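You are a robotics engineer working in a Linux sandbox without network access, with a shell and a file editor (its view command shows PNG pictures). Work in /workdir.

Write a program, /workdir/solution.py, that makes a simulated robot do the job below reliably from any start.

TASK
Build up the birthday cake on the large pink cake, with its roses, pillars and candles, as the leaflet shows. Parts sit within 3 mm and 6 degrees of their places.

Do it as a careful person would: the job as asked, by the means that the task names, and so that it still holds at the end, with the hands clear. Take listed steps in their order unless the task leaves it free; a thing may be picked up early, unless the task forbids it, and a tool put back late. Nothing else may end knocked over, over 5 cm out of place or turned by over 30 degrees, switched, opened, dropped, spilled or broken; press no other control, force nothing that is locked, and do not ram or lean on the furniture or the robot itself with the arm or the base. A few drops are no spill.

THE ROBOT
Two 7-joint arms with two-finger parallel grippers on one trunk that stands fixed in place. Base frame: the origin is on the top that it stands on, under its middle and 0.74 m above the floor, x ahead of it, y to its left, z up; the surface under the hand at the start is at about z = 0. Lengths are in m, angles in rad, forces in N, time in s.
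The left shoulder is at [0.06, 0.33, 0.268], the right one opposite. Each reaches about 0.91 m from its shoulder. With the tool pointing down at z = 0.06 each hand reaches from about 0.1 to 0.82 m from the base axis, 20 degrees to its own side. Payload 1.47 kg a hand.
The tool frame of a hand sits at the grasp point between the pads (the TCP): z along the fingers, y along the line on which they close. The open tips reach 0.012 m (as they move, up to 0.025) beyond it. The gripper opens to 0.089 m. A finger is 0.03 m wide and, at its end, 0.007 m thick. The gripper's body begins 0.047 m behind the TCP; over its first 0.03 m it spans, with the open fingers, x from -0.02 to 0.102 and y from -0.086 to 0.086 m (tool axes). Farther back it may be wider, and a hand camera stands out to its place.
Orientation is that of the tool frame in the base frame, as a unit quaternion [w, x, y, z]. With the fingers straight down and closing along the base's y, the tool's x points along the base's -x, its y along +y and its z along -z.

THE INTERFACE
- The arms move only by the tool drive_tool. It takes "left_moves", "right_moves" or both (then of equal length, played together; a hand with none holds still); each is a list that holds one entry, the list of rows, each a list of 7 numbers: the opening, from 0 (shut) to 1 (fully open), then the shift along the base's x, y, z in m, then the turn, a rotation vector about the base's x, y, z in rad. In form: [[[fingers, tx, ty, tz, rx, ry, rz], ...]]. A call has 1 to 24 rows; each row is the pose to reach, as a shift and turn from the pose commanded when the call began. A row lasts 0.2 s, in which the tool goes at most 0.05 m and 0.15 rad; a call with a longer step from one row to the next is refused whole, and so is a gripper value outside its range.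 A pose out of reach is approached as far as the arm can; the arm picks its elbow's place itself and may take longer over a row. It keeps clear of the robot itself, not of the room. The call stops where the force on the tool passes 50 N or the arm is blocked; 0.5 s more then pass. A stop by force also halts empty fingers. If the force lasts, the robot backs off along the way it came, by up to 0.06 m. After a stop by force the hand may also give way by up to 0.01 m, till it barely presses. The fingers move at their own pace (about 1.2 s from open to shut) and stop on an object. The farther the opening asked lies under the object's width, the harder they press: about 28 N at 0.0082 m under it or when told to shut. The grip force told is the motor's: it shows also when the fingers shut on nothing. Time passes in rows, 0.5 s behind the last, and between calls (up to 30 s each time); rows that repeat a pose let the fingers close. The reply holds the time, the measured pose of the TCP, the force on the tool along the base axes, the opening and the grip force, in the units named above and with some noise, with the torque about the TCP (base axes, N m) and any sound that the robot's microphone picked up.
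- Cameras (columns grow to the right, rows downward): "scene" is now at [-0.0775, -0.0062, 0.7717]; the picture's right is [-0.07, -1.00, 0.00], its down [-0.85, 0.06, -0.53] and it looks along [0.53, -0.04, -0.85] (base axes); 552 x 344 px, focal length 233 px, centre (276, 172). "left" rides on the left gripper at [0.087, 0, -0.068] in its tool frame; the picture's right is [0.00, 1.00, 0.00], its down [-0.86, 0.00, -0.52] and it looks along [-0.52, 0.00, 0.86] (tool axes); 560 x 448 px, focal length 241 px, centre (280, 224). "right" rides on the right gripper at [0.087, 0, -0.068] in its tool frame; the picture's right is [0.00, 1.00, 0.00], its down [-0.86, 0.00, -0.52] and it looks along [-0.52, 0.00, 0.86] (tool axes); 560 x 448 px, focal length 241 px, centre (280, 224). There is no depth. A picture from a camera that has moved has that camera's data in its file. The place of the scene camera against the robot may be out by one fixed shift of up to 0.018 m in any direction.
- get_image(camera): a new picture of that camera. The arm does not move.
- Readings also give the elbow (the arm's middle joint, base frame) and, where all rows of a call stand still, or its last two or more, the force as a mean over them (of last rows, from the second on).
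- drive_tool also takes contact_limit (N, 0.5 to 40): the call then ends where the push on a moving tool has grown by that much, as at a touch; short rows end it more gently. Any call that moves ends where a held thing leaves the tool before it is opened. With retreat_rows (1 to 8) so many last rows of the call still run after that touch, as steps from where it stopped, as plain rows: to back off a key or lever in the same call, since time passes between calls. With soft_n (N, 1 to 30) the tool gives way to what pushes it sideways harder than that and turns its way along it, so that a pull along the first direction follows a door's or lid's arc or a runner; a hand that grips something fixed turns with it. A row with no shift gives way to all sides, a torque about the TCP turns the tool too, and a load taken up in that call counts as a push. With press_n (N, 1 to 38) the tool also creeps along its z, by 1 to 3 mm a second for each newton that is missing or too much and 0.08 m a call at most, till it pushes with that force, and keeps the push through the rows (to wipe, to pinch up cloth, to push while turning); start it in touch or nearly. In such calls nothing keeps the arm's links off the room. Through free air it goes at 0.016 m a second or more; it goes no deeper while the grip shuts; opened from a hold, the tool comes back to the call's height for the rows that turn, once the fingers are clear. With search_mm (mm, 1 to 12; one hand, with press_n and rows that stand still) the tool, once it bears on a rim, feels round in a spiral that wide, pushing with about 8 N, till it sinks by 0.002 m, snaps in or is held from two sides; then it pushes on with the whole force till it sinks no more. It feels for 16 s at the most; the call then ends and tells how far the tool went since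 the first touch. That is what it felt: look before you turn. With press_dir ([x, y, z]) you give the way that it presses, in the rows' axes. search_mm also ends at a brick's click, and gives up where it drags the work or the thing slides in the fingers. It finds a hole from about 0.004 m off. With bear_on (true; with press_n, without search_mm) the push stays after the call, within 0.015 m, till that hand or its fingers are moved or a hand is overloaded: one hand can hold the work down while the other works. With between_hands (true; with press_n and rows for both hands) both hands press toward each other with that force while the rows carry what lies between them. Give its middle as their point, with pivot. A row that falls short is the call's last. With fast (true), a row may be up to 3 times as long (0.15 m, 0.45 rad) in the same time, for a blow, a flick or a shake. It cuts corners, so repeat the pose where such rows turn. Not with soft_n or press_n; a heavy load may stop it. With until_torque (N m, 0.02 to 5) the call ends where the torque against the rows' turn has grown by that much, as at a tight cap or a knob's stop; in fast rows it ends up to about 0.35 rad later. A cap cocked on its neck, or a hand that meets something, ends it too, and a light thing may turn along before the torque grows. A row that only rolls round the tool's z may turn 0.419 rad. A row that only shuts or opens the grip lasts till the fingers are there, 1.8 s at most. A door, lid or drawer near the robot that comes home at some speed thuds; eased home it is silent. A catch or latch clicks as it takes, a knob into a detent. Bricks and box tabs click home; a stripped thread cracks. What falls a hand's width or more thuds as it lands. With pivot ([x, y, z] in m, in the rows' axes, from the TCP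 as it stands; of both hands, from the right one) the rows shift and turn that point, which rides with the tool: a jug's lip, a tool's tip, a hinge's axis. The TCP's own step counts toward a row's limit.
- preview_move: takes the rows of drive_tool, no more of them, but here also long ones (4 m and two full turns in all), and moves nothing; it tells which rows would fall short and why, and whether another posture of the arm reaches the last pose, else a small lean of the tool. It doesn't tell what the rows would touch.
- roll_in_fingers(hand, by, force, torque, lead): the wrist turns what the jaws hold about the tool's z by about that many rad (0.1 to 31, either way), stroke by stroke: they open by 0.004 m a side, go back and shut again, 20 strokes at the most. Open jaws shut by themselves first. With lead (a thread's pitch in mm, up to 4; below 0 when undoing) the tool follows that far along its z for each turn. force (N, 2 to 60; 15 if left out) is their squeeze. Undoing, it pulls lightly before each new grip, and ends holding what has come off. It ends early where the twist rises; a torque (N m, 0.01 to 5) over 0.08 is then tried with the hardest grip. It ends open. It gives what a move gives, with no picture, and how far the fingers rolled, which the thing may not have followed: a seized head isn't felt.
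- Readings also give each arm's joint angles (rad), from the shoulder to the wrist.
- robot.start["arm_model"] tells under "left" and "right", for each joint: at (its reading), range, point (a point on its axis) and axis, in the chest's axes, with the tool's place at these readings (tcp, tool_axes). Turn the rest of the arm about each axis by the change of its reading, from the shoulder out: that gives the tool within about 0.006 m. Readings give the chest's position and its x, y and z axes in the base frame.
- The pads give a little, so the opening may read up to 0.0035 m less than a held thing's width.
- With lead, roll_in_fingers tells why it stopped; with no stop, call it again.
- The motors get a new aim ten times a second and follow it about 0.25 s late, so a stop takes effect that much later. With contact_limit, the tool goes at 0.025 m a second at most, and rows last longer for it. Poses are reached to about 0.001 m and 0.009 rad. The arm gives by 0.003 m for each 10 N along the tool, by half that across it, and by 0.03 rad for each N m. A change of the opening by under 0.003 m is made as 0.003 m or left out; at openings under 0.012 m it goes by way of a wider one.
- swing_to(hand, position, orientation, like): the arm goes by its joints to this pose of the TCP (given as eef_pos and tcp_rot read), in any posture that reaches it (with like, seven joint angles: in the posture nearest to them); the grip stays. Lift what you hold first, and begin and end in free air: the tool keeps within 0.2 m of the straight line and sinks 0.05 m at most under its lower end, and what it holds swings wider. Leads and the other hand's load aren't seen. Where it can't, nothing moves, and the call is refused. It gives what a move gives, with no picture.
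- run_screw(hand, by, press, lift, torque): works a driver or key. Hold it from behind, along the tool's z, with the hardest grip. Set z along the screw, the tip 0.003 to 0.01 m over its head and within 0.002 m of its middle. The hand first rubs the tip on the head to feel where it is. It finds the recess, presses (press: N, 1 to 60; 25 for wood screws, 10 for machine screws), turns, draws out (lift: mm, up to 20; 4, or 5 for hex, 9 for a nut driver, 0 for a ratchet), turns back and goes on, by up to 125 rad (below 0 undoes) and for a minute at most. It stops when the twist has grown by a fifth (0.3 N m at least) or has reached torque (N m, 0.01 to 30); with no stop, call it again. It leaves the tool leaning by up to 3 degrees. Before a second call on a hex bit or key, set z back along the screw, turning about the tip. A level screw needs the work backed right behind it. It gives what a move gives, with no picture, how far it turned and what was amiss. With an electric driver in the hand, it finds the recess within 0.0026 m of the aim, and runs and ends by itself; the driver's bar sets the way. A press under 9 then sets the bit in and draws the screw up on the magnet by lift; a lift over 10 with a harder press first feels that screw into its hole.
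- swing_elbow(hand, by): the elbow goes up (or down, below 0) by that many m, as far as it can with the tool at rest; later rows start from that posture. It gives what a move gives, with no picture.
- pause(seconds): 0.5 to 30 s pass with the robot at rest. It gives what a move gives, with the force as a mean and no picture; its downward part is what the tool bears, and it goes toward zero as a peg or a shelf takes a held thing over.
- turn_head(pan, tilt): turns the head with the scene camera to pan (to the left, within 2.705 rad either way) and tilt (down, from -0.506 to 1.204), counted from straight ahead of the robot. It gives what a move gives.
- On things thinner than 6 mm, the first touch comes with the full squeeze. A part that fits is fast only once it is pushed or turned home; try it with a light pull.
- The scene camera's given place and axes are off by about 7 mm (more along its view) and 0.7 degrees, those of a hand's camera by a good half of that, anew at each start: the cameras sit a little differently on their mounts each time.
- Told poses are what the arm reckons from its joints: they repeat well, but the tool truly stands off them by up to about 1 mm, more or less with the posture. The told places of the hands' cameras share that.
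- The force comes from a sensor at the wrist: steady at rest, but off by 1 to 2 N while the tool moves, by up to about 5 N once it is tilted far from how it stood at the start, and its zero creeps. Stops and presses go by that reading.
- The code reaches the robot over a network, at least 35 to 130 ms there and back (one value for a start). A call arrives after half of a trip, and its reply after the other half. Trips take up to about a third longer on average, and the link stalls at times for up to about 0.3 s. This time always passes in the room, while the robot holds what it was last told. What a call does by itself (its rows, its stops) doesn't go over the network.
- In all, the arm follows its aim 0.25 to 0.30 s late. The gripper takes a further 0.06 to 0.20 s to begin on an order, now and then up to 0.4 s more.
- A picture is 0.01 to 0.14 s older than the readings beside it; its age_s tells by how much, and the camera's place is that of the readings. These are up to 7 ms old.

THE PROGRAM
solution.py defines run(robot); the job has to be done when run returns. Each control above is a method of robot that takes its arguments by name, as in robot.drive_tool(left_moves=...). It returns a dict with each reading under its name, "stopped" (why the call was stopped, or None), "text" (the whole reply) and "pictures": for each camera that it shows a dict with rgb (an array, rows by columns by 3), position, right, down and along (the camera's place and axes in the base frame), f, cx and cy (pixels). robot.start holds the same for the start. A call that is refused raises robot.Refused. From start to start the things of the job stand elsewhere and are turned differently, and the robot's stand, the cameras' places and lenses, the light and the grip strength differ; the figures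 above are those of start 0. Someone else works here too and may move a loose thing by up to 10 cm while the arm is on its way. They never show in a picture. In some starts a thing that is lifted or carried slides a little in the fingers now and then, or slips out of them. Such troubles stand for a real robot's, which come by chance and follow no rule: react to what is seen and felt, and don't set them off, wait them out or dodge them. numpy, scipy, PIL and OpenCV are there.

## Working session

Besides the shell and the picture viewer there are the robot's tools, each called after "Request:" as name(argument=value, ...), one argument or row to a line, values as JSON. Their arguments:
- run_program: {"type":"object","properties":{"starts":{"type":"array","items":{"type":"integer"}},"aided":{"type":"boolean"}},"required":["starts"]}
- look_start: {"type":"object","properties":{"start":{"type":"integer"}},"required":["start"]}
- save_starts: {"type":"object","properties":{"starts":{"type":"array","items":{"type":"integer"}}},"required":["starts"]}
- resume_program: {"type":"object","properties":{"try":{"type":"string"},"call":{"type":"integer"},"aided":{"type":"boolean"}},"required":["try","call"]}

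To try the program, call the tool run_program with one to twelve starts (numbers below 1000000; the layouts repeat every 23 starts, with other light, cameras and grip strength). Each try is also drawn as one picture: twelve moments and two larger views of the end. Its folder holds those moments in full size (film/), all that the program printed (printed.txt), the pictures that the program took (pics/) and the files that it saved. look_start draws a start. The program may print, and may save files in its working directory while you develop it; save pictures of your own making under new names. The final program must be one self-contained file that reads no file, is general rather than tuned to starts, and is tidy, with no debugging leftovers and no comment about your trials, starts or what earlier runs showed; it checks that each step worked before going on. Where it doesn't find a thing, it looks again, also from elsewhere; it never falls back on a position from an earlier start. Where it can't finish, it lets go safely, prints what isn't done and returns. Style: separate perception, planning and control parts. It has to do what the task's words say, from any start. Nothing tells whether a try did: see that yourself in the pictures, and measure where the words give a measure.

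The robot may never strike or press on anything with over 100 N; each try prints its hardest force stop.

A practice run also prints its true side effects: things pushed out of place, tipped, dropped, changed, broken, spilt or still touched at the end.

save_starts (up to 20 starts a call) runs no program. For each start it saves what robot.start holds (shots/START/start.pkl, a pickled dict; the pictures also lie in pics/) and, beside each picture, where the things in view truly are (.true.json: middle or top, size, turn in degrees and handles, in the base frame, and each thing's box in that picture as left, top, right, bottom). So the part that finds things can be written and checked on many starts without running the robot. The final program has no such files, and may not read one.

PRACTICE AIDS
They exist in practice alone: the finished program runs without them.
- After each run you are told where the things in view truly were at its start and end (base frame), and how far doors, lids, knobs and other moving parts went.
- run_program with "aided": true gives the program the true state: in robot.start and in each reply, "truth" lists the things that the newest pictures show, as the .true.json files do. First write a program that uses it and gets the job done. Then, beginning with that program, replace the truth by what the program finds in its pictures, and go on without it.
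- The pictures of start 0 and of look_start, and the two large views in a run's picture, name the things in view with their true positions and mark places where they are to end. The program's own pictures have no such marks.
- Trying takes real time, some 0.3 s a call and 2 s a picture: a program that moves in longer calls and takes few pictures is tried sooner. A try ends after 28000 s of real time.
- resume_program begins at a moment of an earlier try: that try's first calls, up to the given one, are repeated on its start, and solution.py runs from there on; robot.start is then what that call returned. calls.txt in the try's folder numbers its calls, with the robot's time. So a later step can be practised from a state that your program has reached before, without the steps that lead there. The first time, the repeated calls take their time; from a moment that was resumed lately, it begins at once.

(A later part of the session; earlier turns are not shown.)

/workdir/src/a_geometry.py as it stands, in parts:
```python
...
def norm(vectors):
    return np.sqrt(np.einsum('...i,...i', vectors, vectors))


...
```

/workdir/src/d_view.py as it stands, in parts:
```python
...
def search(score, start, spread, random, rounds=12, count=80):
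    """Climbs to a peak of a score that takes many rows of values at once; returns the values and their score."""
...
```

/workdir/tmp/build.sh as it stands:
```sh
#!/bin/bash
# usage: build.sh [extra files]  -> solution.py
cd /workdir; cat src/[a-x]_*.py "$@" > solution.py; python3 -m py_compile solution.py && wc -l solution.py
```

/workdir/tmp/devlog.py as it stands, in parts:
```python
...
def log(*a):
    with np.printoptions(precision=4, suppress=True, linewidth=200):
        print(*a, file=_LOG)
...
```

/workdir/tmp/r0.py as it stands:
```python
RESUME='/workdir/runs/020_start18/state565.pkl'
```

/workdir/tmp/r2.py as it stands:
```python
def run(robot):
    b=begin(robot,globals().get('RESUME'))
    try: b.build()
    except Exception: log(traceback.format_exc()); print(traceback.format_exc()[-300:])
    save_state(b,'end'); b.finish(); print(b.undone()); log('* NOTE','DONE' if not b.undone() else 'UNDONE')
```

```bash
cd /workdir && cat tmp/lg.sh; grep -n "STATE.*small" runs/028_start63/log.txt; cat src/t_bear.py src/o_cradle.py
```

```text
# usage: lg.sh run from to
awk -v a=$2 -v b=$3 '/^   #/{n=substr($1,2)+0} n>=a && n<=b' /workdir/runs/$1/log.txt | grep -vE ' pause | get_image |^\* found' | sed -E 's/ q=\[[^]]*\]//g;s/rt=[0-9]* cpu=[0-9.]* t=[0-9.]* *//;s/drive_tool/drv/;s/contact_limit/cl/;s/ +/ /g;s/stopped in row ([0-9]+).*changed by/r\1/;s/swing_to (left|right) err=[^]]*\] dq=[0-9.]*/sw \1/' | cut -c1-${4:-150}
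716:== STATE 523 small cake 1 t=779.3 rt=1522
762:== STATE 558 small cake 1 t=853.8 rt=1642
# ======================================================================================
# Control: the small cake
# ======================================================================================

LEAST_WEIGHT = 1.7


class Bearer:
    """Carries the small cake on the fingers of both hands, which touch nothing but its board."""

    def __init__(self, arms, cake, plan):
        self.arms, self.cake, self.way, self.moves = arms, cake, plan.way, plan.moves
        self.holds, self.tare = {}, 0.0

    def mount(self):
        """Brings the cake onto the spike, or else back to where it stood; tells whether it got there.

        The cake slowly creeps in the fingers, so it is carried briskly.
        """
        self.approach()
        self.slip_under()
        lifted, aloft = raised(self.way[:1], [14 * MM, (self.way[-2] - self.way[0])[2, 3]])[0]
        self.carry(lifted, 2 * MM)
        home = self.way[0]
        if self.weight() > LEAST_WEIGHT:
            self.carry(aloft)
            self.carry(self.way[-2])
            if self.thread():
                home = self.way[-1]
            else:
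                for pose in (self.way[-2], aloft, lifted):
                    self.carry(pose)
        self.set_down(home)
        return home[2, 3] > lifted[2, 3]

    def pose(self):
        """Where the hands bear the cake."""
        return blend(*(self.arms.pose(hand) @ hold for hand, hold in self.holds.items()), 0.5)

    def weight(self):
        self.arms.rest()
        return -sum(self.arms.force(hand)[2] for hand in HANDS) - self.tare

    def carry(self, goal, pace=20 * MM, **options):
        for _ in range(4):
            if not (self.arms.bear(self.pose(), goal, pace, **options) and self.arms.was_false_alarm()):
                return

    def bring_to(self, height, pace, **options):
        self.carry(shifted(self.pose(), UP * (height - self.pose()[2, 3])), pace, **options)

    def approach(self):
        """Takes both hands to their places beside the cake."""
        for move in self.moves:
            self.arms.grip(move.hand, move.opening)
        for first, second in (self.moves[::-1], self.moves):
            self.arms.go(first.hand, first.tool, first.joints[0])
            with contextlib.suppress(NoWay):
                return self.arms.go(second.hand, second.tool, second.joints[0], may_shift_other=False)
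        raise NoWay('no free way for both arms')

    def slip_under(self):
        """Slides the fingers down beside the cake's board, and then in under its rim."""
        tools = {move.hand: self.cake.pose @ inverse(move.hold) for move in self.moves}
        clear = {hand: outward(tool, self.cake.pose, RIM_SLACK) for hand, tool in tools.items()}
        for back, pace in ((25 * MM, 10 * MM), (0, 3 * MM)):
            if self.arms.slide_all({hand: drawn_back(tool, back) for hand, tool in clear.items()}, pace, 2, contact_limit=5):
                self.arms.slide_all({move.hand: move.tool for move in self.moves}, 10 * MM)
                raise Setback('the fingers met something on their way under the small cake')
        self.tare = self.weight()
        sides = {hand: unit((tool - self.cake.pose)[:3, 3] * [1, 1, 0]) for hand, tool in tools.items()}
        squeezed = {hand: shifted(tools[hand], SQUEEZE * unit(sides[OTHER[hand]] - sides[hand])) for hand in HANDS}
        self.arms.slide_all(squeezed, 1 * MM, 2, contact_limit=14)
        self.holds = {hand: inverse(self.arms.pose(hand)) @ self.cake.pose for hand in HANDS}

    def thread(self):
        """Lowers the cake over the spike's tip. If the tip takes its weight, it has missed, and it tries beside that."""
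        home = self.way[-1]
        tip = home[2, 3] + SMALL_CAKE.entry
        for shift in [np.zeros(3), *(3.5 * MM * circle(6))]:
            self.carry(shifted(home, shift + UP * (SMALL_CAKE.entry + 7 * MM)), 6 * MM)
            full = self.weight()
            if full < LEAST_WEIGHT:
                break
            self.bring_to(tip - 6 * MM, 1.2 * MM, contact_limit=5)
            if self.weight() > 0.35 * full:
                return True
            self.bring_to(tip + 7 * MM, 1.5 * MM)
        return False

    def set_down(self, home):
        """Lowers the cake till it stands, and draws the fingers out from under it."""
        self.bring_to(home[2, 3] - 1 * MM, 1 * MM, contact_limit=5)
        self.cake.place(home)
        clear = {move.hand: outward(self.pose() @ inverse(move.hold), home, RIM_SLACK + 1 * MM) for move in self.moves}
        self.arms.slide_all(clear, 1 * MM, 1)
        self.arms.slide_all({hand: drawn_back(tool, STAND_OFF) for hand, tool in clear.items()}, 8 * MM)


# ======================================================================================
# Planning: carrying the small cake
# ======================================================================================

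SQUEEZE, RIM_SLACK, UNDER_RIM = 7 * MM, 3 * MM, 25.5 * MM
SIDES = 72
Cradle = collections.namedtuple('Cradle', 'cost way moves')
Cradle.__doc__ = """The poses through which the small cake is carried, and each hand's move for that."""


def cradle_holds():
    """Ways to touch the cake's board with two open fingers that slant under its rim: holds, openings and costs."""
    lean, opening, flip = grid(np.radians([24, 30, 36, 42]), np.array([55, 72, 86]) * MM, [0, np.pi]).T
    axes = about(1, np.pi + lean)
    beyond = (UNDER_RIM - 2 * PAD_HALF_WIDTH * np.sin(lean)) / np.cos(lean)
    rim = np.c_[np.sqrt(SMALL_CAKE.radius ** 2 - opening ** 2 / 4), 0 * lean, 0 * lean - SMALL_CAKE.length]
    origins = rim - axes[..., 0] * PAD_HALF_WIDTH - axes[..., 2] * (finger_reach(opening) - beyond)[:, None]
    tools = frame(axes @ about(2, flip), origins)
    return inverse(tools) @ upright((0, 0, 0)), opening, 40 * (lean - np.radians(30)) ** 2 + 0.3 * (opening < 0.07)


def widest_gap(openings, askew):
    """The widest angle between the four fingers round the rim, with the hands that far from being opposite."""
    return np.pi + abs(askew) - np.arcsin(np.array(openings) / 2 / SMALL_CAKE.radius).sum()


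def outward(tools, cakes, distance):
    """The tool poses, moved level and away from the cake's axis."""
    return shifted(tools, unit((tools - cakes)[..., :3, 3] * [1, 1, 0]) * distance)


def way_between(start, goal):
    """The small cake's poses from its stand, up, across and down onto the spike."""
    height = goal[2, 3] + SMALL_CAKE.entry + UNDER_RIM + 12 * MM
    shares = np.r_[np.zeros(4), np.linspace(0, 1, 7), 1]
    origins = start[:3, 3] + np.outer(shares, (goal - start)[:3, 3])
    origins[:-1, 2] = np.r_[np.linspace(start[2, 3], height, 5), np.full(6, height)]
    turn = wrap(azimuth_of(goal[:3, 0]) - azimuth_of(start[:3, 0]))
    return upright(origins, azimuth_of(start[:3, 0]) + shares * turn)


def bearers(handling, hand, small, way, sides, ignore):
    """For each side of the cake (a turn about its axis), the moves in which the hand can bear it along the way."""
    holds, openings, costs = cradle_holds()
    number, side = grid(range(len(holds)), range(len(sides))).T
    holds = holds[number] @ sides[side]
    tools = way @ inverse(holds)[:, None]
    clear = [outward(tools[:, end], way[end], RIM_SLACK) for end in (0, -1)]
    paths = np.concatenate([backed(clear[0], [STAND_OFF, 0]), tools[:, 1:], backed(clear[1], [0, STAND_OFF])], 1)
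    reached = np.unique(handling.planner.tracks(hand, paths)[0])
    moves = collections.defaultdict(list)
    for i, joints, extra in zip(*handling.rate(hand, paths[reached], openings[number[reached]], ignore)):
        i = reached[i]
        room = handling.planner.clearance(hand, joints, hand_balls(WIDEST)[-1:], None, ignore).min()
        if room > 0:
            cost = costs[number[i]] + extra + 2 * ramp(room, 20 * MM, 0) + handling.planner.random.normal(0, handling.whim)
            moves[side[i]].append(Move(cost, hand, holds[i], openings[number[i]], paths[i, 0], joints))
    return moves


def plan_cradle(handling, small, seat, ignore=()):
    """The cheapest way for both hands to carry the small cake to its seat, with its holes over the pillars; or None."""
    planner, plans = handling.planner, []
    for goal in seat.pose @ spins(4):
        way = way_between(small.pose, goal)
        turn = abs(wrap(azimuth_of(goal[:3, 0]) - azimuth_of(small.pose[:3, 0])))
        if turn < 1.7:
            left, right = (bearers(handling, hand, small, way, spins(SIDES), [small, *ignore]) for hand in HANDS)
            for (side, lefts), (facing, rights) in itertools.product(left.items(), right.items()):
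                askew = wrap(2 * np.pi * (side - facing) / SIDES + np.pi)
                for a, b in itertools.product(lefts, rights) if abs(askew) < 0.9 else ():
                    gap = widest_gap([a.opening, b.opening], askew)
                    if gap < np.radians(156):
                        cost = a.cost + b.cost + 0.5 * turn + 4 * ramp(gap, np.radians(115), np.radians(156)) ** 2
                        plans.append(Cradle(cost + askew ** 2, way, (a, b)))
    for plan in sorted(plans, key=lambda plan: plan.cost)[:400]:
        balls = [[planner.occupied(move.hand, joints, hand_balls(move.opening)) for joints in move.joints[1::3]]
                 for move in plan.moves]
        if all(planner.apart(a[None, :, :3], a[:, 3], b) > ROUTE_GAP for a, b in zip(*balls)):
            return plan
    return None
```

```bash
cd /workdir && awk '/STATE 523/{f=1} /STATE 558/{f=0} f' runs/028_start63/log.txt | grep -vE ' pause | get_image |^\* found' | sed -E 's/ q=\[[^]]*\]//g;s/rt=[0-9]* cpu=[0-9.]* //;s/drive_tool/drv/;s/ +/ /g' | cut -c1-400 | tail -28; grep -A14 "STATE 558" runs/028_start63/log.txt | grep '^\*' | cut -c1-200; echo; bash tmp/lg.sh 028_start53 486 494 420
```

```text
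 #533 swing_to t=793.7 left err=[-0.6 -0.3 0. ] dq=0.02 p=[0.2366, 0.1189, 0.2145] F=[-0.5, -1.8, 0.6] w=0.0303
* motion [-0.4 0.4 -0. ] -0.9 fit 0.46
* locate small cake at [0.215 0.125 0.065] err [-0.2 -0. -0.5] tilt 0/0
* cradle ['l b-24 t24 w86 c3.2', 'r b-36 t36 w86 c3.1']
 #536 drv t=799.7 left n=1 d=[0. 0. 0.] p=[0.2366, 0.1189, 0.2144] F=[-0.59, -1.94, 0.48] w=0.0858
 #537 drv t=801.5 right n=1 d=[0. 0. 0.] p=[0.4777, -0.1818, 0.2288] F=[0.12, -1.77, 0.07] w=0.0858
 #538 swing_to t=803.9 right err=[-0.1 0. -0.1] dq=0.06 p=[0.5406, -0.2075, 0.1813] F=[-0.7, 0.3, 0.2] w=0.0858
 #539 swing_to t=805.9 right err=[-0.6 -0.3 -0.1] dq=0.01 p=[0.4592, -0.0223, 0.3214] F=[-0.7, 3.3, 1.0] w=0.0858
 #540 swing_to t=808.1 right err=[ 0.9 -0.3 -0. ] dq=0.01 p=[0.2084, 0.0176, 0.0765] F=[-1.0, -0.2, 0.4] w=0.0858
 #541 swing_to t=812.2 left err=[-0. 0.2 -0.6] dq=0.01 p=[0.2846, 0.1772, 0.1423] F=[0.0, -0.8, 0.4] w=0.0858
 #542 swing_to t=814.1 left err=[-0.2 -0.2 -0.4] dq=0.01 p=[0.2683, 0.2047, 0.0805] F=[0.2, -1.4, 0.6] w=0.0858
 #543 drv t=817.2 contact_limit=5 left n=6 d=[ -6.6 -9.9 -27. ] p=[0.2616, 0.1949, 0.0538] F=[0.32, -0.85, 0.28] w=0.0858 right n=6 d=[ 0.4 17.9 -24.3] p=[0.2076, 0.0365, 0.0522] F=[-0.52, -0.59, 0.64] w=0.0858
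 #544 drv t=820.0 contact_limit=5 left n=11 d=[ -5.6 -8.6 -23.1] p=[0.2562, 0.1864, 0.031] F=[0.21, -0.85, 0.13] w=0.0858 right n=11 d=[ 2.1 13.7 -20.2] p=[0.2098, 0.0496, 0.0322] F=[-0.46, -0.49, 0.9] w=0.0858
* weight -1.1 [ 0.2 -0.8 0.17] [-0.47 -0.52 0.93]
 #546 drv t=824.3 contact_limit=14 left n=13 d=[-4.1 -9.2 -0.3] p=[0.2529, 0.1783, 0.031] F=[2.79, 5.08, -0.07] w=0.0869 right n=13 d=[ 2.4 10.3 -0.3] p=[0.21, 0.0581, 0.0309] F=[-2.61, -6.36, 0.36] w=0.0866
 #547 drv t=826.5 left n=8 d=[ 0. 0. 14.] p=[0.2519, 0.1772, 0.0444] F=[0.5, 1.1, -1.2] w=0.0866 right n=8 d=[ 0. 0. 14.] p=[0.212, 0.0598, 0.0455] F=[-1.1, -2.4, -1.4] w=0.0858
* weight 3.55 [ 0.47 0.8 -1.15] [-0.95 -2.21 -1.3 ] at [0.216 0.125 0.079] err [ 0.6 1.2 -4.5] tilt 0/10
 #549 drv t=830.0 left n=9 d=[ -0.9 -0.2 152.3] p=[0.2512, 0.1781, 0.1968] F=[1.3, 1.5, -0.7] w=0.0866 right n=9 d=[ -0.9 -0.2 152.4] p=[0.2113, 0.0588, 0.1978] F=[-1.6, -2.8, -1.7] w=0.0858
 #550 drv t=833.8 left n=16 d=[ 2.507e+02 -1.590e+02 1.000e-01] p=[0.5014, 0.018, 0.1962] F=[0.8, 1.2, -0.4] w=0.0866 right n=16 d=[ 250.5 -159. -0. ] p=[0.462, -0.1002, 0.1979] F=[-1.0, -3.0, -1.3] w=0.0866
 #551 drv t=835.9 left n=7 d=[ 0.2 0.6 -30.3] p=[0.5019, 0.0186, 0.1662] F=[0.7, 0.0, -0.1] w=0.0866 right n=7 d=[ 0.2 0.6 -30.4] p=[0.462, -0.099, 0.1679] F=[-1.0, -1.4, -0.2] w=0.0866
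* weight 1.53 [ 0.77 -0.02 -0.14] [-0.97 -1.36 -0.29] at [ 0.466 -0.034 0.202] err [17.6 6.4 13.9] tilt 0/26
 #553 drv t=838.4 left n=4 d=[-0.1 -0.3 30. ] p=[0.5021, 0.0187, 0.1963] F=[0.2, 1.1, -0.7] w=0.0866 right n=4 d=[-0.2 -0.2 30. ] p=[0.4624, -0.0991, 0.1978] F=[-0.4, -2.1, -1.4] w=0.0858
 #554 drv t=842.2 left n=16 d=[-251.2 158.6 0. ] p=[0.2506, 0.1763, 0.1967] F=[-0.1, -1.3, 0.3] w=0.0858 right n=16 d=[-2.511e+02 1.585e+02 1.000e-01] p=[0.2103, 0.0597, 0.1977] F=[-0.2, -0.2, 0.9] w=0.0858
 #555 drv t=844.6 left n=9 d=[ 0.8 0.3 -152.5] p=[0.2509, 0.1775, 0.0436] F=[0.2, -1.1, 0.0] w=0.0858 right n=9 d=[ 0.6 0.3 -152.4] p=[0.2111, 0.06, 0.0455] F=[-1.4, -0.3, 1.4] w=0.0858
 #556 drv t=848.4 contact_limit=5 left n=16 d=[ 0. -0. -14.8] p=[0.2519, 0.1771, 0.0292] F=[0.4, -1.0, 0.2] w=0.0858 right n=16 d=[ 0. 0. -14.8] p=[0.2116, 0.0598, 0.0317] F=[-1.9, -0.9, 2.4] w=0.0858
 #557 drv t=851.6 left n=13 d=[ 5.2 10.2 1.2] p=[0.2566, 0.1871, 0.0309] F=[-0.1, -1.2, -0.1] w=0.0858 right n=13 d=[ -1.3 -10.5 -0. ] p=[0.2103, 0.05, 0.0307] F=[-1.1, -0.1, 0.7] w=0.0858
 #558 drv t=853.8 left n=8 d=[13. 18.8 49.8] p=[0.2703, 0.2068, 0.0806] F=[0.3, -0.9, 0.6] w=0.0858 right n=8 d=[ -2.1 -33. 45.5] p=[0.2087, 0.0163, 0.0765] F=[-0.4, -0.7, 0.5] w=0.0858
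!! TROUBLE Setback the small cake did not get onto the spike
* MOVED large pink cake [ 0.465 -0.033  0.049] [ 0.466 -0.03   0.049] 0 None
* MOVED separator plate [ 0.465 -0.034  0.148] [ 0.468 -0.03   0.148] 0 None
* MOVED small white cake [0.215 0.125 0.066] [0.315 0.046 0.067] 112 None
* MOVED small white cake [0.315 0.046 0.067] [0.34  0.061 0.049] 166 None
* offset left 562 [ 2.1  2.5 -2.2] 0.29 0.37 d=0.22 el=40
* offset right 565 [-0.7  3.7  1.4] 0.27 0.38 d=0.22 el=40
* spike [   0.    0. -110.] at [ 0.467 -0.029  0.147] err [-1.3  0.8 -0.6] tilt 0/0

 #486 drv left n=7 d=[ -0.6 -1. -30.7] p=[0.4646, 0.0401, 0.1675] F=[0.3, 4.6, -1.6] w=0.0719 right n=7 d=[ -0.5 -1. -30.3] p=[0.4768, -0.0973, 0.1656] F=[-0.7, -4.5, -1.7] w=0.0865
* weight 3.01 [ 0.16 4.38 -1.57] [-0.6 -4.11 -1.64] at [ 0.465 -0.032 0.2 ] err [ 0.6 -0.9 -0.3] tilt 0/2
 #488 drv cl=5 left n=13 d=[ 0. 0. -13.3] p=[0.465, 0.04, 0.1546] F=[0.0, 4.7, -1.5] w=0.0719 right n=13 d=[ 0. 0. -13.3] p=[0.4767, -0.0972, 0.1519] F=[-0.7, -4.4, -1.5] w=0.0865
* weight 2.77 [ 0.07 4.59 -1.53] [-0.68 -4.3 -1.44] at [ 0.465 -0.032 0.186] err [-0.2 -1. -0.7] tilt 0/1
 #490 drv cl=5 left n=21 d=[ -0. -0. -20.] p=[0.4648, 0.0397, 0.136] F=[0.6, 4.1, 0.2] w=0.0724 right n=21 d=[ -0. -0. -20.] p=[0.4774, -0.0976, 0.1323] F=[-0.6, -4.2, 0.5] w=0.0871
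 #491 drv left n=12 d=[-0. 10.3 1.3] p=[0.4653, 0.0457, 0.1364] F=[0.5, 1.0, -0.1] w=0.0719 right n=12 d=[ 1.3 -8.7 1. ] p=[0.4769, -0.1013, 0.1329] F=[-0.8, -0.5, 0.5] w=0.0856 STOPPED stopped in row 8 (right hand): the held thing left the tool; the commanded pose is now the measured one
 #492 drv left n=7 d=[-0.5 4.3 0.9] p=[0.4647, 0.0498, 0.1369] F=[0.6, 1.2, 0.4] w=0.0719 right n=7 d=[ 1.8 -5. 0.4] p=[0.4784, -0.1065, 0.1339] F=[-0.8, -0.8, -0.1] w=0.0856
 #493 drv left n=7 d=[ 0. 27.7 48. ] p=[0.4647, 0.0774, 0.1854] F=[0.2, 1.4, 0.2] w=0.0719 right n=7 d=[ 5.3 -26.9 47.1] p=[0.4836, -0.1331, 0.1803] F=[-0.8, -1.1, 0.0] w=0.0856
 #494 sw right p=[0.4452, -0.0431, 0.3153] F=[-1.0, -1.4, -0.1] w=0.0856
```

```bash
cd /workdir && cat src/r_motion.py
```

```text
# ======================================================================================
# Control: moving the arms
# ======================================================================================

MOST_ROWS = 24


class Setback(Exception):
    """A step did not work out; the job may try it another way."""


class NoWay(Setback):
    """An arm cannot get where it is wanted."""


class Lost(Setback):
    """A thing of the shape is not at the spot where it was expected."""

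    def __init__(self, shape, spot):
        super().__init__(f'a {shape.name} is missing')
        self.shape, self.spot = shape, spot


class Arms:
    """Moves the two arms and keeps their latest readings."""

    def __init__(self, robot, planner):
        self.robot, self.planner, self.reading = robot, planner, robot.start
        self.rested = False
        self.asked = {hand: WIDEST for hand in HANDS}
        self.load = {hand: np.zeros((0, 4)) for hand in HANDS}
        self.mounts = {hand: MOUNT for hand in HANDS}
        self.casts = {hand: np.zeros(3, np.float32) for hand in HANDS}

    def pose(self, hand):
        turn = Rotation.from_quat(np.roll(self.reading[hand + '_tcp_rot'], -1))
        return frame(turn.as_matrix(), self.reading[hand + '_eef_pos'])

    def joints(self, hand):
        return np.array(self.reading[hand + '_joint angles'])

    def opening(self, hand):
        return float(self.reading[hand + '_opening'])

    def force(self, hand):
        return np.array(self.reading.get(hand + '_mean force', self.reading[hand + '_force']))

    def body(self, hand):
        """The hand and what it holds, as balls in the tool frame."""
        return np.vstack([hand_balls(self.opening(hand)), self.load[hand]])

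    def occupied(self, hand):
        return self.planner.occupied(hand, self.joints(hand), self.body(hand))

    def picture(self, hand):
        """A picture from a hand, or from the head for None, once the arms have come to rest."""
        if not self.rested:
            self.rest()
        camera = hand or 'scene'
        view = View(self.robot.get_image(camera=camera)['pictures'][camera], hand)
        if hand:
            view.tool = frame(view.pose[:3, :3] @ MOUNT[:3, :3].T, self.pose(hand)[:3, 3])
            view.pose = view.tool @ self.mounts[hand]
            view.tints -= self.casts[hand]
        for side in HANDS:
            view.robot += self.planner.arms[side].solids(self.joints(side), self.pose(side), self.opening(side))
        return view

    def rest(self):
        self.reading, self.rested = self.robot.pause(seconds=0.5), True

    def drive(self, paths, **options):
        """Takes each hand through its poses, one to a row; tells whether it was stopped on the way."""
        moves = {}
        for hand, poses in paths.items():
            now = self.pose(hand)
            turns = rotation_vector(poses[:, :3, :3] @ now[:3, :3].T)
            grip = np.full(len(poses), self.asked[hand] / WIDEST)
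            moves[hand + '_moves'] = [np.c_[grip, poses[:, :3, 3] - now[:3, 3], turns].tolist()]
        try:
            self.reading, self.rested = self.robot.drive_tool(**moves, **options), False
        except self.robot.Refused as refusal:
            raise NoWay(f'a move was refused: {refusal}') from refusal
        return bool(self.reading['stopped'])

    def was_false_alarm(self):
        """Whether the last move was stopped only because fingers that pinch nothing lost touch with something."""
        return 'left the tool' in (self.reading['stopped'] or '') and not any(len(load) for load in self.load.values())

    def slide(self, hand, goal, pace=25 * MM, rests=0, **options):
        return self.slide_all({hand: goal}, pace, rests, **options)

    def slide_all(self, goals, pace, rests=0, **options):
        """Moves each tool along a straight line and keeps it there for some rows; tells whether it was stopped."""
        for _ in range(3):
            rows = min(max(steps_between(self.pose(hand), goal, pace, 0.1) for hand, goal in goals.items()), MOST_ROWS - rests)
            shares = np.minimum(np.arange(1, rows + rests + 1) / rows, 1)
            stopped = self.drive({hand: blend(self.pose(hand), goal, shares) for hand, goal in goals.items()}, **options)
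            if not self.was_false_alarm():
                break
        return stopped

    def bear(self, start, goal, pace, **options):
        """Moves both hands as one, so that what they bear goes gently from one pose to another; tells of a stop."""
        calls = steps_between(start, goal, pace * (MOST_ROWS - 1), 0.5)
        for begin, end in itertools.pairwise(blend(start, goal, np.linspace(0, 1, calls + 1))):
            rows = np.clip(steps_between(begin, end, pace, 0.025), 3, MOST_ROWS - 1)
            speeds = np.r_[np.minimum(np.minimum(np.arange(rows), np.arange(rows)[::-1]) + 1, 3), 0]
            motions = blend(begin, end, np.cumsum(speeds) / speeds.sum()) @ inverse(begin)
            if self.drive({hand: motions @ self.pose(hand) for hand in HANDS}, **options):
                return True
        return False

    def grip(self, hand, opening):
        """Drives the fingers to an opening and returns the one that they reach."""
        self.asked[hand] = opening
        self.drive({hand: self.pose(hand)[None]})
        return self.opening(hand)

    def press(self, hand, height, most):
        """Pushes the tool down to a height, making up for the arm's give, with about `most` newtons at most.

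        It ends unloaded, and returns by how much it stayed above that height.
        """
        idle, give = self.force(hand)[2], 0.0
        for _ in range(4):
            spare = most - (self.force(hand)[2] - idle)
            goal = shifted(self.pose(hand), UP * (height - self.pose(hand)[2, 3]))
            stopped = self.slide(hand, goal, 1.5 * MM, 2, contact_limit=float(np.clip(spare, 3, 30)))
            short = self.pose(hand)[2, 3] - height
            give = 0.0 if stopped else give + short
            if stopped or short < 0.4 * MM or self.force(hand)[2] - idle > most - 2:
                break
        if give > 0.5 * MM:
            self.slide(hand, shifted(self.pose(hand), UP * min(give, 5 * MM)))
        return short

    def swing(self, hand, joints, pose=None, splits=3):
        """Goes straight through the joints' space, in halves where the tool would stray too far."""
        now = self.joints(hand)
        if pose is None:
            pose = self.planner.arms[hand].forward(joints[None])[0][0]
        if not splits or self.planner.is_direct(hand, now, joints):
            turn = np.roll(Rotation.from_matrix(pose[:3, :3]).as_quat(), 1)
            self.rested = False
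            try:
                self.reading = self.robot.swing_to(hand=hand, position=pose[:3, 3].tolist(),
                                                   orientation=turn.tolist(), like=joints.tolist())
            except self.robot.Refused as refusal:
                if not splits:
                    raise NoWay(f'the {hand} arm cannot swing there: {refusal}') from refusal
            else:
                if not self.reading['stopped']:
                    return
                if not (splits and self.was_false_alarm()):
                    raise Setback(f'the {hand} arm was stopped: {self.reading["stopped"]}')
                now = self.joints(hand)
        self.swing(hand, (now + joints) / 2, None, splits - 1)
        self.swing(hand, joints, pose, splits - 1)

    def go(self, hand, pose, track, may_shift_other=True):
        """Takes the hand to a pose in free air, moving the other arm aside if it is in the way.

        `track` is the posture for that pose, or several that the hand is about to take, ending with that one.
        A wrist that is bent back gets a wide berth: short of room, the robot would swing its elbow out instead.
        """
        body, other, track = self.body(hand), OTHER[hand], np.atleast_2d(track)
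        berth = np.array([0, 0, 0, 0.08 * (track[-1, 5] < BENT_BACK)])
        rival, now, joints, route = self.occupied(other) + berth, self.joints(hand), track[-1], None
        if self.planner.apart(*self.planner.arms[hand].balls(track, body), rival).min() > ROUTE_GAP:
            route = self.planner.route(hand, now, joints, body, rival)
        if route is None and may_shift_other and (alone := self.planner.route(hand, now, joints, body, None)) is not None:
            way = np.vstack([track, *(np.linspace(a, b, 4) for a, b in zip([now, *alone], alone))])
            self.step_aside(other, self.planner.occupied(hand, way, body) + berth)
            route = self.planner.route(hand, now, joints, body, self.occupied(other))
        if route is None:
            raise NoWay(f'no free way for the {hand} arm')
        for via in route[:-1]:
            self.swing(hand, via)
        self.swing(hand, joints, pose)

    def step_aside(self, hand, keep_off=np.zeros((0, 4))):
        """Parks the hand, fingers down, well away from the given balls."""
        arm = self.planner.arms[hand]
        outward = np.sign(arm.shoulder[1])
        swivel, span, height, yaw = grid(np.arange(-0.4, 1.3, 0.2), [0.25, 0.35, 0.45], [0.25, 0.33, 0.42], [-1, 0, 1]).T
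        places = arm.shoulder * [1, 1, 0] + direction(outward * swivel) * span[:, None] + height[:, None] * UP
        poses = upright(places, outward * swivel + yaw)
        for berth in (0.07, 0.03, 0.0):
            found = self.planner.choose(hand, poses, np.zeros(len(poses)), self.joints(hand), self.body(hand),
                                        keep_off + [0, 0, 0, berth])
            if found:
                break
        self.go_to_any(found, may_shift_other=False)

    def park(self):
        """Takes both hands up and away from the work, as far as there is a way."""
        for hand in sorted(HANDS, key=lambda hand: -self.pose(hand)[2, 3]):
            with contextlib.suppress(NoWay):
                self.step_aside(hand, self.occupied(OTHER[hand]))

    def go_to_any(self, options, may_shift_other=True):
        """Goes to the cheapest of the options (cost, hand, pose, joints) that has a free way; returns its hand."""
        for _, hand, pose, joints in sorted(options, key=lambda option: option[0]):
            try:
                self.go(hand, pose, joints, may_shift_other)
                return hand
            except NoWay:
                continue
        raise NoWay('no free way for an arm')
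```

```bash
cd /workdir && cat > tmp/t84.py <<'E'
import glob,re,numpy as np,sys
for p in sorted(glob.glob('runs/0[12]*/log.txt')):
    if p[5:8]<sys.argv[1]: continue
    L=open(p).read().split('\n')
    for i,l in enumerate(L):
        if l.startswith('* cradle [') :
            seg=L[i:i+45]; W=[x for x in seg if x.startswith('* weight')]
            sq=[x for x in seg if 'contact_limit=14' in x]
            if not sq or len(W)<2: continue
            loc=[x for x in L[:i] if x.startswith('* locate small')][-1]
            c=np.array(re.search(r'at \[([^\]]*)\]',loc).group(1).split(),float)
            P=[np.array(eval(x)) for x in re.findall(r' p=(\[[^\]]*\])',sq[0])]; F=[np.array(eval(x)) for x in re.findall(r' F=(\[[^\]]*\])',sq[0])]
            az=[np.degrees(np.arctan2(*(q-c)[1::-1])) for q in P]; ask=(az[0]-az[1])%360-180
            def f(w): 
                v=[np.array(x.split(),float) for x in re.findall(r'\[([^\]]*)\]',w)[:2]]; return (np.linalg.norm(v[0][:2])+np.linalg.norm(v[1][:2]))/2
            t=[re.search(r'tilt \d+/(\w+)',w).group(1) for w in W[1:4] if 'tilt' in w]
            print(p[5:-8].replace('_start',' '),re.sub(r"b-?\d+ |c\d\.\d|[\[\]']",'',l[9:]),f'az {az[0]:.0f} ask {ask:.0f} sq {np.mean([np.linalg.norm(x[:2]) for x in F]):.1f} >',' '.join(f'{f(w):.1f}' for w in W[1:4]),'tilt',*t,'err',re.search(r'err (\[[^\]]*\])',loc).group(1))
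E
python3 tmp/t84.py 016; grep -n "SMALL_CAKE *=" -A4 src/c_world.py
```

```text
019 13 l t30 w86 , r t30 w86  az 51 ask -48 sq 6.4 > 3.6 3.6 3.7 tilt 1 0 0 err [ 0.3  0.4 -0.5]
019 14 l t24 w86 , r t30 w86  az 58 ask -44 sq 5.4 > 2.6 2.3 2.4 tilt 0 2 2 err [ 0.1 -0.5 -0.5]
019 18 l t30 w72 , r t30 w86  az 84 ask -16 sq 6.1 > 3.3 3.3 2.8 tilt 1 2 2 err [-1.1  0.1 -0.5]
020 10 l t24 w86 , r t24 w86  az -161 ask 27 sq 5.8 > 3.7 3.5 3.9 tilt 1 1 1 err [-0.2 -0.7 -0.5]
020 15 l t30 w72 , r t30 w86  az 85 ask -16 sq 7.2 > 3.2 3.3 3.7 tilt 0 2 2 err [-0.4 -0.7 -0.5]
020 16 l t30 w55 , r t30 w86  az 84 ask -16 sq 7.5 > 3.1 3.1 3.0 tilt 0 0 1 err [-0.3 -0.3 -0.5]
020 17 l t24 w86 , r t36 w86  az 55 ask -31 sq 6.3 > 4.1 2.8 3.6 tilt 1 0 0 err [-0.1 -0.4 -0.5]
020 18 l t30 w72 , r t30 w86  az 84 ask -17 sq 7.3 > 3.2 2.8 2.3 tilt 3 7 17 err [-0.7 -0.4 -0.5]
020 19 l t30 w86 , r t36 w55  az 73 ask -1 sq 6.6 > 2.6 3.2 2.5 tilt 1 4 4 err [ 0.1  0.2 -0.5]
020 2 l t30 w86 , r t30 w72  az 64 ask 2 sq 6.6 > 3.0 1.5 2.3 tilt 1 5 6 err [-0.3 -0.1 -0.5]
020 4 l t30 w86 , r t30 w72  az 70 ask 0 sq 6.9 > 2.8 2.5 2.3 tilt 1 5 5 err [-0.   0.1 -0.5]
020 5 l t30 w55 , r t36 w86  az 85 ask -0 sq 7.4 > 2.8 2.7 2.2 tilt 0 2 2 err [-0.1 -0.4 -0.5]
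020 8 l t30 w55 , r t30 w86  az 84 ask -16 sq 8.4 > 1.1 2.3 1.7 tilt 1 3 3 err [-0.4 -0.2 -0.5]
020 9 l t30 w55 , r t30 w86  az 84 ask -16 sq 6.4 > 2.6 2.6 2.9 tilt 0 2 2 err [-0.2 -0.5 -0.5]
021 18 l t30 w72 , r t30 w86  az 84 ask -16 sq 7.4 > 3.5 1.7 2.6 tilt 0 1 2 err [-0.8 -0.4 -0.5]
021 18 l t30 w55 , r t30 w86  az 84 ask -16 sq 6.7 > 2.8 3.2 2.4 tilt 1 2 0 err [-0.5  0.2 -0.5]
021 18 l t30 w55 , r t36 w86  az 86 ask 1 sq 7.4 > 2.8 3.1 1.2 tilt 2 3 13 err [-0.3  0.2 -0.5]
022 23 l t30 w86 , r t30 w72  az 87 ask -18 sq 6.5 > 2.9 3.2 2.7 tilt 0 0 0 err [ 0.2 -0.4 -0.5]
022 24 l t30 w72 , r t30 w86  az 88 ask -16 sq 6.7 > 3.2 2.9 3.1 tilt 0 1 1 err [-0.  -0.4 -0.5]
022 25 l t30 w86 , r t30 w72  az 64 ask 1 sq 6.9 > 2.6 2.8 1.8 tilt 1 3 4 err [-0.4 -0.4 -0.5]
022 26 l t30 w72 , r t30 w86  az 89 ask -23 sq 6.2 > 2.6 2.6 2.6 tilt 0 0 0 err [ 0.1 -0.6 -0.5]
022 29 l t30 w86 , r t30 w72  az 71 ask -1 sq 6.2 > 2.9 2.9 2.1 tilt 1 2 3 err [ 0.5  0.3 -0.5]
022 30 l t30 w72 , r t30 w86  az 90 ask -10 sq 6.1 > 3.1 2.6 2.7 tilt 3 4 5 err [-0.2 -1.1 -0.5]
022 32 l t30 w72 , r t30 w86  az 89 ask -12 sq 7.1 > 3.2 3.2 3.4 tilt 1 2 2 err [ 0.2 -0.7 -0.5]
022 34 l t30 w86 , r t30 w72  az 81 ask -1 sq 6.6 > 2.7 2.6 2.4 tilt 0 2 2 err [-0.1 -0.8 -0.5]
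022 35 l t30 w55 , r t36 w86  az 85 ask -5 sq 6.7 > 2.1 2.2 2.3 tilt 0 1 0 err [ 0.6 -0.3 -0.5]
022 36 l t36 w55 , r t30 w86  az 82 ask -21 sq 5.8 > 2.9 2.7 2.9 tilt 1 1 1 err [-0.2 -0.1 -0.5]
022 39 l t36 w72 , r t30 w86  az 89 ask -11 sq 6.7 > 3.2 2.3 2.1 tilt 3 5 5 err [-0.7 -0.3 -0.5]
022 41 l t30 w72 , r t30 w86  az 90 ask -10 sq 7.2 > 3.4 3.8 3.5 tilt 0 2 2 err [-0.4  0.9 -0.5]
028 22 l t30 w86 , r t36 w72  az 53 ask -33 sq 6.0 > 2.4 2.9 2.6 tilt 0 0 0 err [-0.6 -0.6 -0.5]
028 48 l t30 w86 , r t30 w72  az 63 ask 1 sq 7.1 > 2.9 3.3 2.8 tilt 1 3 5 err [ 0.1  0.1 -0.5]
028 50 l t30 w86 , r t30 w72  az 70 ask -0 sq 7.3 > 3.2 3.1 3.6 tilt 1 3 4 err [ 0.2 -0.4 -0.5]
028 52 l t30 w86 , r t30 w72  az 65 ask 1 sq 6.5 > 3.0 3.4 2.9 tilt 1 4 4 err [-0.3 -0.4 -0.5]
028 53 l t30 w72 , r t30 w86  az 89 ask -11 sq 9.8 > 6.1 4.3 4.5 tilt 0 2 1 err [ 0.3 -0.3 -0.5]
028 57 l t30 w86 , r t30 w72  az 81 ask 0 sq 7.9 > 3.6 3.2 2.8 tilt 0 2 2 err [-0.2  0.1 -0.5]
028 58 l t30 w55 , r t36 w86  az 84 ask -7 sq 7.1 > 3.7 3.8 3.0 tilt 1 1 2 err [ 0.5 -0.2 -0.5]
028 59 l t30 w55 , r t30 w86  az 81 ask -22 sq 6.2 > 3.0 2.9 3.0 tilt 1 1 1 err [ 0.1 -0.2 -0.5]
028 61 l t30 w72 , r t30 w86  az 88 ask -13 sq 7.9 > 4.0 3.7 3.3 tilt 0 2 2 err [-0.7 -0.5 -0.5]
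028 62 l t36 w72 , r t30 w86  az 89 ask -11 sq 6.9 > 2.9 3.4 3.6 tilt 1 1 2 err [-1.2  0.5 -0.5]
028 63 l t24 w86 , r t36 w86  az 55 ask -31 sq 6.3 > 1.7 1.2 tilt 10 26 err [-0.2 -0.  -0.5]
028 64 l t30 w72 , r t30 w86  az 89 ask -12 sq 6.5 > 3.2 4.0 3.5 tilt 0 1 1 err [ 0.1 -1.6 -0.5]
76:SMALL_CAKE = Shape('small cake', plain('white', (0, 53), (51, 53)) + plain('gold', (51, 72), (55, 72)),
77-                   ring_of_holes(4, 30, 45, 3.7), entry=25)
78-
79-# The grey board, seen from below. Its racks are (x of each hole, y, height above the table, bore).
80-MAT_HALF = np.array([0.42, 0.15, 0.005])
```

```bash
cd /workdir && for s in 020_start17 028_start22 028_start48 028_start53 028_start63 028_start64; do echo $s; grep '^\* weight' runs/$s/log.txt | cut -c10-140; done; for s in 63 48 58; do echo $s; grep '^\* held' runs/028_start$s/log.txt | sed -E 's/.*moved//' | tr '\n' ';' | tr -s ' ' | cut -c1-700; echo; done; cat tmp/res.sh
```

```text
020_start17
0.33 [ 0.78  0.66 -0.23] [ 0.11 -0.1  -0.1 ]
3.19 [ 2.56  3.74 -1.92] [-1.74 -3.24 -1.6 ] at [0.216 0.124 0.079] err [1.5 1.4 0.9] tilt 0/1
3.09 [ 1.82  2.59 -2.07] [-1.21 -2.03 -1.35] at [ 0.463 -0.033  0.2  ] err [1.9 1.1 2.5] tilt 0/0
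3.37 [ 2.25  3.22 -2.09] [-1.74 -2.85 -1.61] at [ 0.463 -0.033  0.192] err [1.4 1.3 3.1] tilt 0/0
3.02 [ 2.56  2.85 -1.95] [-1.11 -2.27 -1.4 ] at [ 0.463 -0.033  0.186] err [1.3 0.3 2.4] tilt 0/1
2.8 [ 2.03  2.58 -1.84] [-0.73 -2.21 -1.29] at [ 0.463 -0.033  0.182] err [1.2 0.2 3.1] tilt 0/1
028_start22
0.21 [ 0.27 -0.33  0.23] [ 0.54 -0.24 -0.44]
3.55 [ 1.27  2.   -1.64] [-0.51 -2.38 -2.12] at [0.215 0.131 0.08 ] err [1.1 0.5 0.8] tilt 0/0
2.94 [ 1.41  2.41 -1.34] [-0.65 -2.88 -1.81] at [ 0.489 -0.005  0.201] err [0.4 0.5 0.7] tilt 0/0
2.97 [ 1.3   2.23 -1.38] [-0.19 -2.65 -1.8 ] at [ 0.489 -0.004  0.188] err [1.4 0.8 0.7] tilt 0/0
028_start48
1.77 [-0.99  0.86 -1.07] [-0.98  0.61 -0.7 ]
3.6 [ 0.23  3.1  -2.99] [-2.22 -1.55 -2.38] at [0.468 0.44  0.079] err [-0.2 -0.8  0.1] tilt 0/1
2.95 [ 0.27  3.59 -2.89] [-2.11 -2.08 -1.83] at [0.462 0.155 0.201] err [-0.1 -0.4  0.1] tilt 0/3
2.92 [ 0.36  3.04 -2.9 ] [-1.86 -1.75 -1.79] at [0.461 0.155 0.188] err [ 0.3 -0.1 -0.1] tilt 0/5
028_start53
0.2 [ 0.43  1.38 -0.24] [-1.09 -1.01  0.04]
3.17 [ 0.37  6.42 -1.61] [-0.45 -5.76 -1.76] at [0.218 0.129 0.079] err [ 0.  -0.3  0.3] tilt 0/0
3.01 [ 0.16  4.38 -1.57] [-0.6  -4.11 -1.64] at [ 0.465 -0.032  0.2  ] err [ 0.6 -0.9 -0.3] tilt 0/2
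2.77 [ 0.07  4.59 -1.53] [-0.68 -4.3  -1.44] at [ 0.465 -0.032  0.186] err [-0.2 -1.  -0.7] tilt 0/1
028_start63
-1.1 [ 0.2  -0.8   0.17] [-0.47 -0.52  0.93]
3.55 [ 0.47  0.8  -1.15] [-0.95 -2.21 -1.3 ] at [0.216 0.125 0.079] err [ 0.6  1.2 -4.5] tilt 0/10
1.53 [ 0.77 -0.02 -0.14] [-0.97 -1.36 -0.29] at [ 0.466 -0.034  0.202] err [17.6  6.4 13.9] tilt 0/26
028_start64
-0.61 [0.45 0.08 0.19] [-0.06 -0.45  0.42]
3.25 [ 0.28  3.   -1.04] [ 0.18 -3.3  -1.6 ] at [0.216 0.129 0.079] err [-0.2  0.8  0.3] tilt 0/0
2.76 [ 0.22  3.7  -0.95] [ 0.21 -4.19 -1.2 ] at [0.5   0.04  0.202] err [-0.3  1.  -0.9] tilt 0/1
2.94 [ 0.19  3.36 -1.02] [ 0.08 -3.68 -1.31] at [0.5   0.04  0.188] err [-0.1  1.1 -0.9] tilt 0/1
63
 [-0.2 0.4 0.1] 0.2; [ 0.4 -0.1 -0. ] 0.6; [-0.5 -0. -1.3] 0.2; [-0.1 0.5 0.3] 0.2; [ 0.2 -0.2 -0.2] 0.5; [-0.9 0.3 0.5] 1.8; [0.7 1.3 0.9] 0.8; [0.4 0.7 0.4] 0.5; [0.3 0.2 0.2] 0.4; [-0.2 -0.2 -0.8] 1.4; [ 0. -0.2 0.4] 0.6;

48
 [-0.3 0.4 -0.1] 0.5; [-0.1 -0.1 -0.4] 0.2; [-0. 0.4 0.1] 0.9; [ 0.5 -1.5 -0.4] 0.5; [-0.2 0.3 -0. ] 0.3; [-0.2 2. -1.2] 3.5; [-0. 0.4 0. ] 0.3; [-0.9 -0.9 -0.2] 1.1; [0.4 1. 0.1] 2.1; [ 0.2 1.1 -0.2] 1.1; [-0.6 0.2 0.1] 0.8; [ 0.3 -0.2 0.2] 0.3; [ 1.6 -0.2 -0. ] 4.7; [ 0.4 -0. 0.5] 0.6; [-0.1 -0. -0.1] 0.2; [ 0.5 -0.5 0.8] 0.9; [ 0.4 1.1 -0.5] 0.3; [0.1 1.2 1.1] 0.1; [0.1 1. 0.6] 0.6;

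58
 [ 0.1 -0.2 0.3] 0.6; [-0.8 1. 0.7] 0.5; [-0.6 -0.3 -0.8] 0.4; [-0.6 -0. 0.3] 0.5; [-0.3 -1.1 -0.6] 1.3; [-0.1 -0. 0.4] 0.9; [-0.5 -0.4 0.8] 0.4; [-0.4 0.5 -1.2] 0.5; [ 0.1 -1.2 -1.5] 1.0; [ 0. 0.4 -1.2] 1.0; [-0.1 -0.2 0.6] 0.7; [ 0.2 0.3 -0.6] 0.6; [ 0.1 -0.4 0.5] 1.4; [-0.4 0.7 -0.7] 0.5; [0.9 0. 0.6] 1.2; [ 1.5 -0.3 -1. ] 0.4; [ 2.9 -0. 1. ] 3.5; [ 1.6 -0.3 -0.5] 0.2; [ 2.3 -0. -2.1] 0.5;

# usage: res.sh run state
echo "RESUME='/workdir/runs/$1/state$2.pkl'" > /workdir/tmp/r0.py; bash /workdir/tmp/build.sh tmp/devlog.py tmp/dev.py tmp/r0.py tmp/r2.py
```

```bash
cd /workdir && awk '/STATE 7[3-9][0-9] |STATE 8[0-9][0-9] /{f=1} f' runs/028_start50/log.txt | grep -E '^(\*|!|=)' | grep -v '^\* found\|offset' | cut -c1-170 | head -64
```

```text
== STATE 745 holder 1 t=1097.2 rt=2077
* plan holder None > None
* NOTE drag
* shoveplan False (np.float64(5.3), 'left', array([0.5874, 0.4707, 0.0509]), array([ 0.  , -0.18]))
* shoveplan True (np.float64(6.0), 'left', array([0.5976, 0.4388, 0.0598]), array([-0.0311,  0.1159]))
== STATE 752 holder 1 t=1114.5 rt=2105
* inspect holder at [0.59  0.416 0.022] err [ 144.2  236.9 -174.1] tilt 49/0
*   -> at [0.589 0.432 0.021] err [ 143.3  253.1 -174.7] tilt 52/0 [755, 758]
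* plan holder None > None
* NOTE drag
* shoveplan False (np.float64(5.7), 'left', array([0.5865, 0.3987, 0.0509]), array([0.   , 0.132]))
* shoveplan True (np.float64(7.0), 'left', array([0.5967, 0.431 , 0.0589]), array([ 0.   , -0.192]))
== STATE 764 holder 1 t=1140.9 rt=2157
* inspect holder at [0.589 0.564 0.021] err [ 143.4  384.6 -174.7] tilt 52/0
!! TROUBLE Lost a holder is missing
== STATE 780 holder 1 t=1159.4 rt=2193
* inspect holder at [0.587 0.449 0.019] err [ 141.4  269.9 -177.3] tilt 90/0
*   -> at [0.588 0.449 0.019] err [ 142.5  270.4 -177.2] tilt 90/0 [783, 786]
* plan holder None > None
* NOTE drag
* shoveplan False None
* shoveplan True (np.float64(8.5), 'left', array([0.5902, 0.4509, 0.0544]), array([-0.028 ,  0.1043]))
== STATE 792 holder 1 t=1186.7 rt=2253
* inspect holder at [0.562 0.551 0.019] err [ 115.8  372.2 -177.2] tilt 90/0
!! TROUBLE Lost a holder is missing
== STATE 807 holder 1 t=1203.0 rt=2279
* inspect holder at [0.588 0.447 0.017] err [ 141.6  267.6 -178.7] tilt 71/0
*   -> at [0.588 0.446 0.017] err [ 142.   266.9 -179. ] tilt 74/0 [810, 813]
* plan holder None > None
* NOTE drag
* shoveplan False None
* shoveplan True (np.float64(9.7), 'left', array([0.5948, 0.452 , 0.0519]), array([-0.028 ,  0.1043]))
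== STATE 819 holder 1 t=1225.3 rt=2312
* inspect holder at [0.571 0.509 0.017] err [ 125.1  330.3 -179. ] tilt 74/0
*   -> at [0.587 0.451 0.019] err [ 140.6  272.2 -177.3] tilt 90/0 [822, 825, 828, 832]
* plan holder None > None
* NOTE drag
* shoveplan False None
* shoveplan True (np.float64(13.6), 'left', array([0.5881, 0.453 , 0.0543]), array([ 0.   , -0.216]))
== STATE 838 holder 1 t=1261.7 rt=2371
* inspect holder at [0.588 0.271 0.019] err [ 141.6   91.6 -177.3] tilt 90/0
!! TROUBLE Lost a holder is missing
== STATE 853 holder 1 t=1278.5 rt=2399
* inspect holder at [0.589 0.443 0.022] err [ 142.8  264.2 -174.4] tilt 51/0
*   -> at [0.588 0.445 0.017] err [ 142.2  266.4 -179.4] tilt 72/0 [856, 859]
* plan holder None > None
* NOTE drag
* shoveplan False None
* shoveplan True (np.float64(12.4), 'left', array([0.595 , 0.4513, 0.0517]), array([-0.028 ,  0.1043]))
== STATE 865 holder 1 t=1303.2 rt=2443
* inspect holder at [0.568 0.519 0.017] err [ 122.3  340.2 -179.4] tilt 72/0
!! TROUBLE Lost a holder is missing
== STATE 880 holder 1 t=1320.1 rt=2473
* inspect holder at [0.584 0.454 0.019] err [ 138.2  274.6 -177.4] tilt 90/0
*   -> at [0.585 0.453 0.018] err [ 138.8  274.2 -177.8] tilt 90/0 [883, 886]
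* plan holder None > None
* NOTE drag
* shoveplan False None
* shoveplan True (np.float64(9.2), 'left', array([0.5943, 0.4669, 0.0539]), array([ 0.   , -0.216]))
== STATE 893 holder 1 t=1349.2 rt=2527
* inspect holder at [0.585 0.292 0.018] err [ 139.5  113.2 -177.8] tilt 90/0
!! TROUBLE Lost a holder is missing
== STATE 908 holder 1 t=1367.6 rt=2555
* inspect holder at [0.585 0.45  0.018] err [ 139.5  270.9 -177.8] tilt 90/0
```

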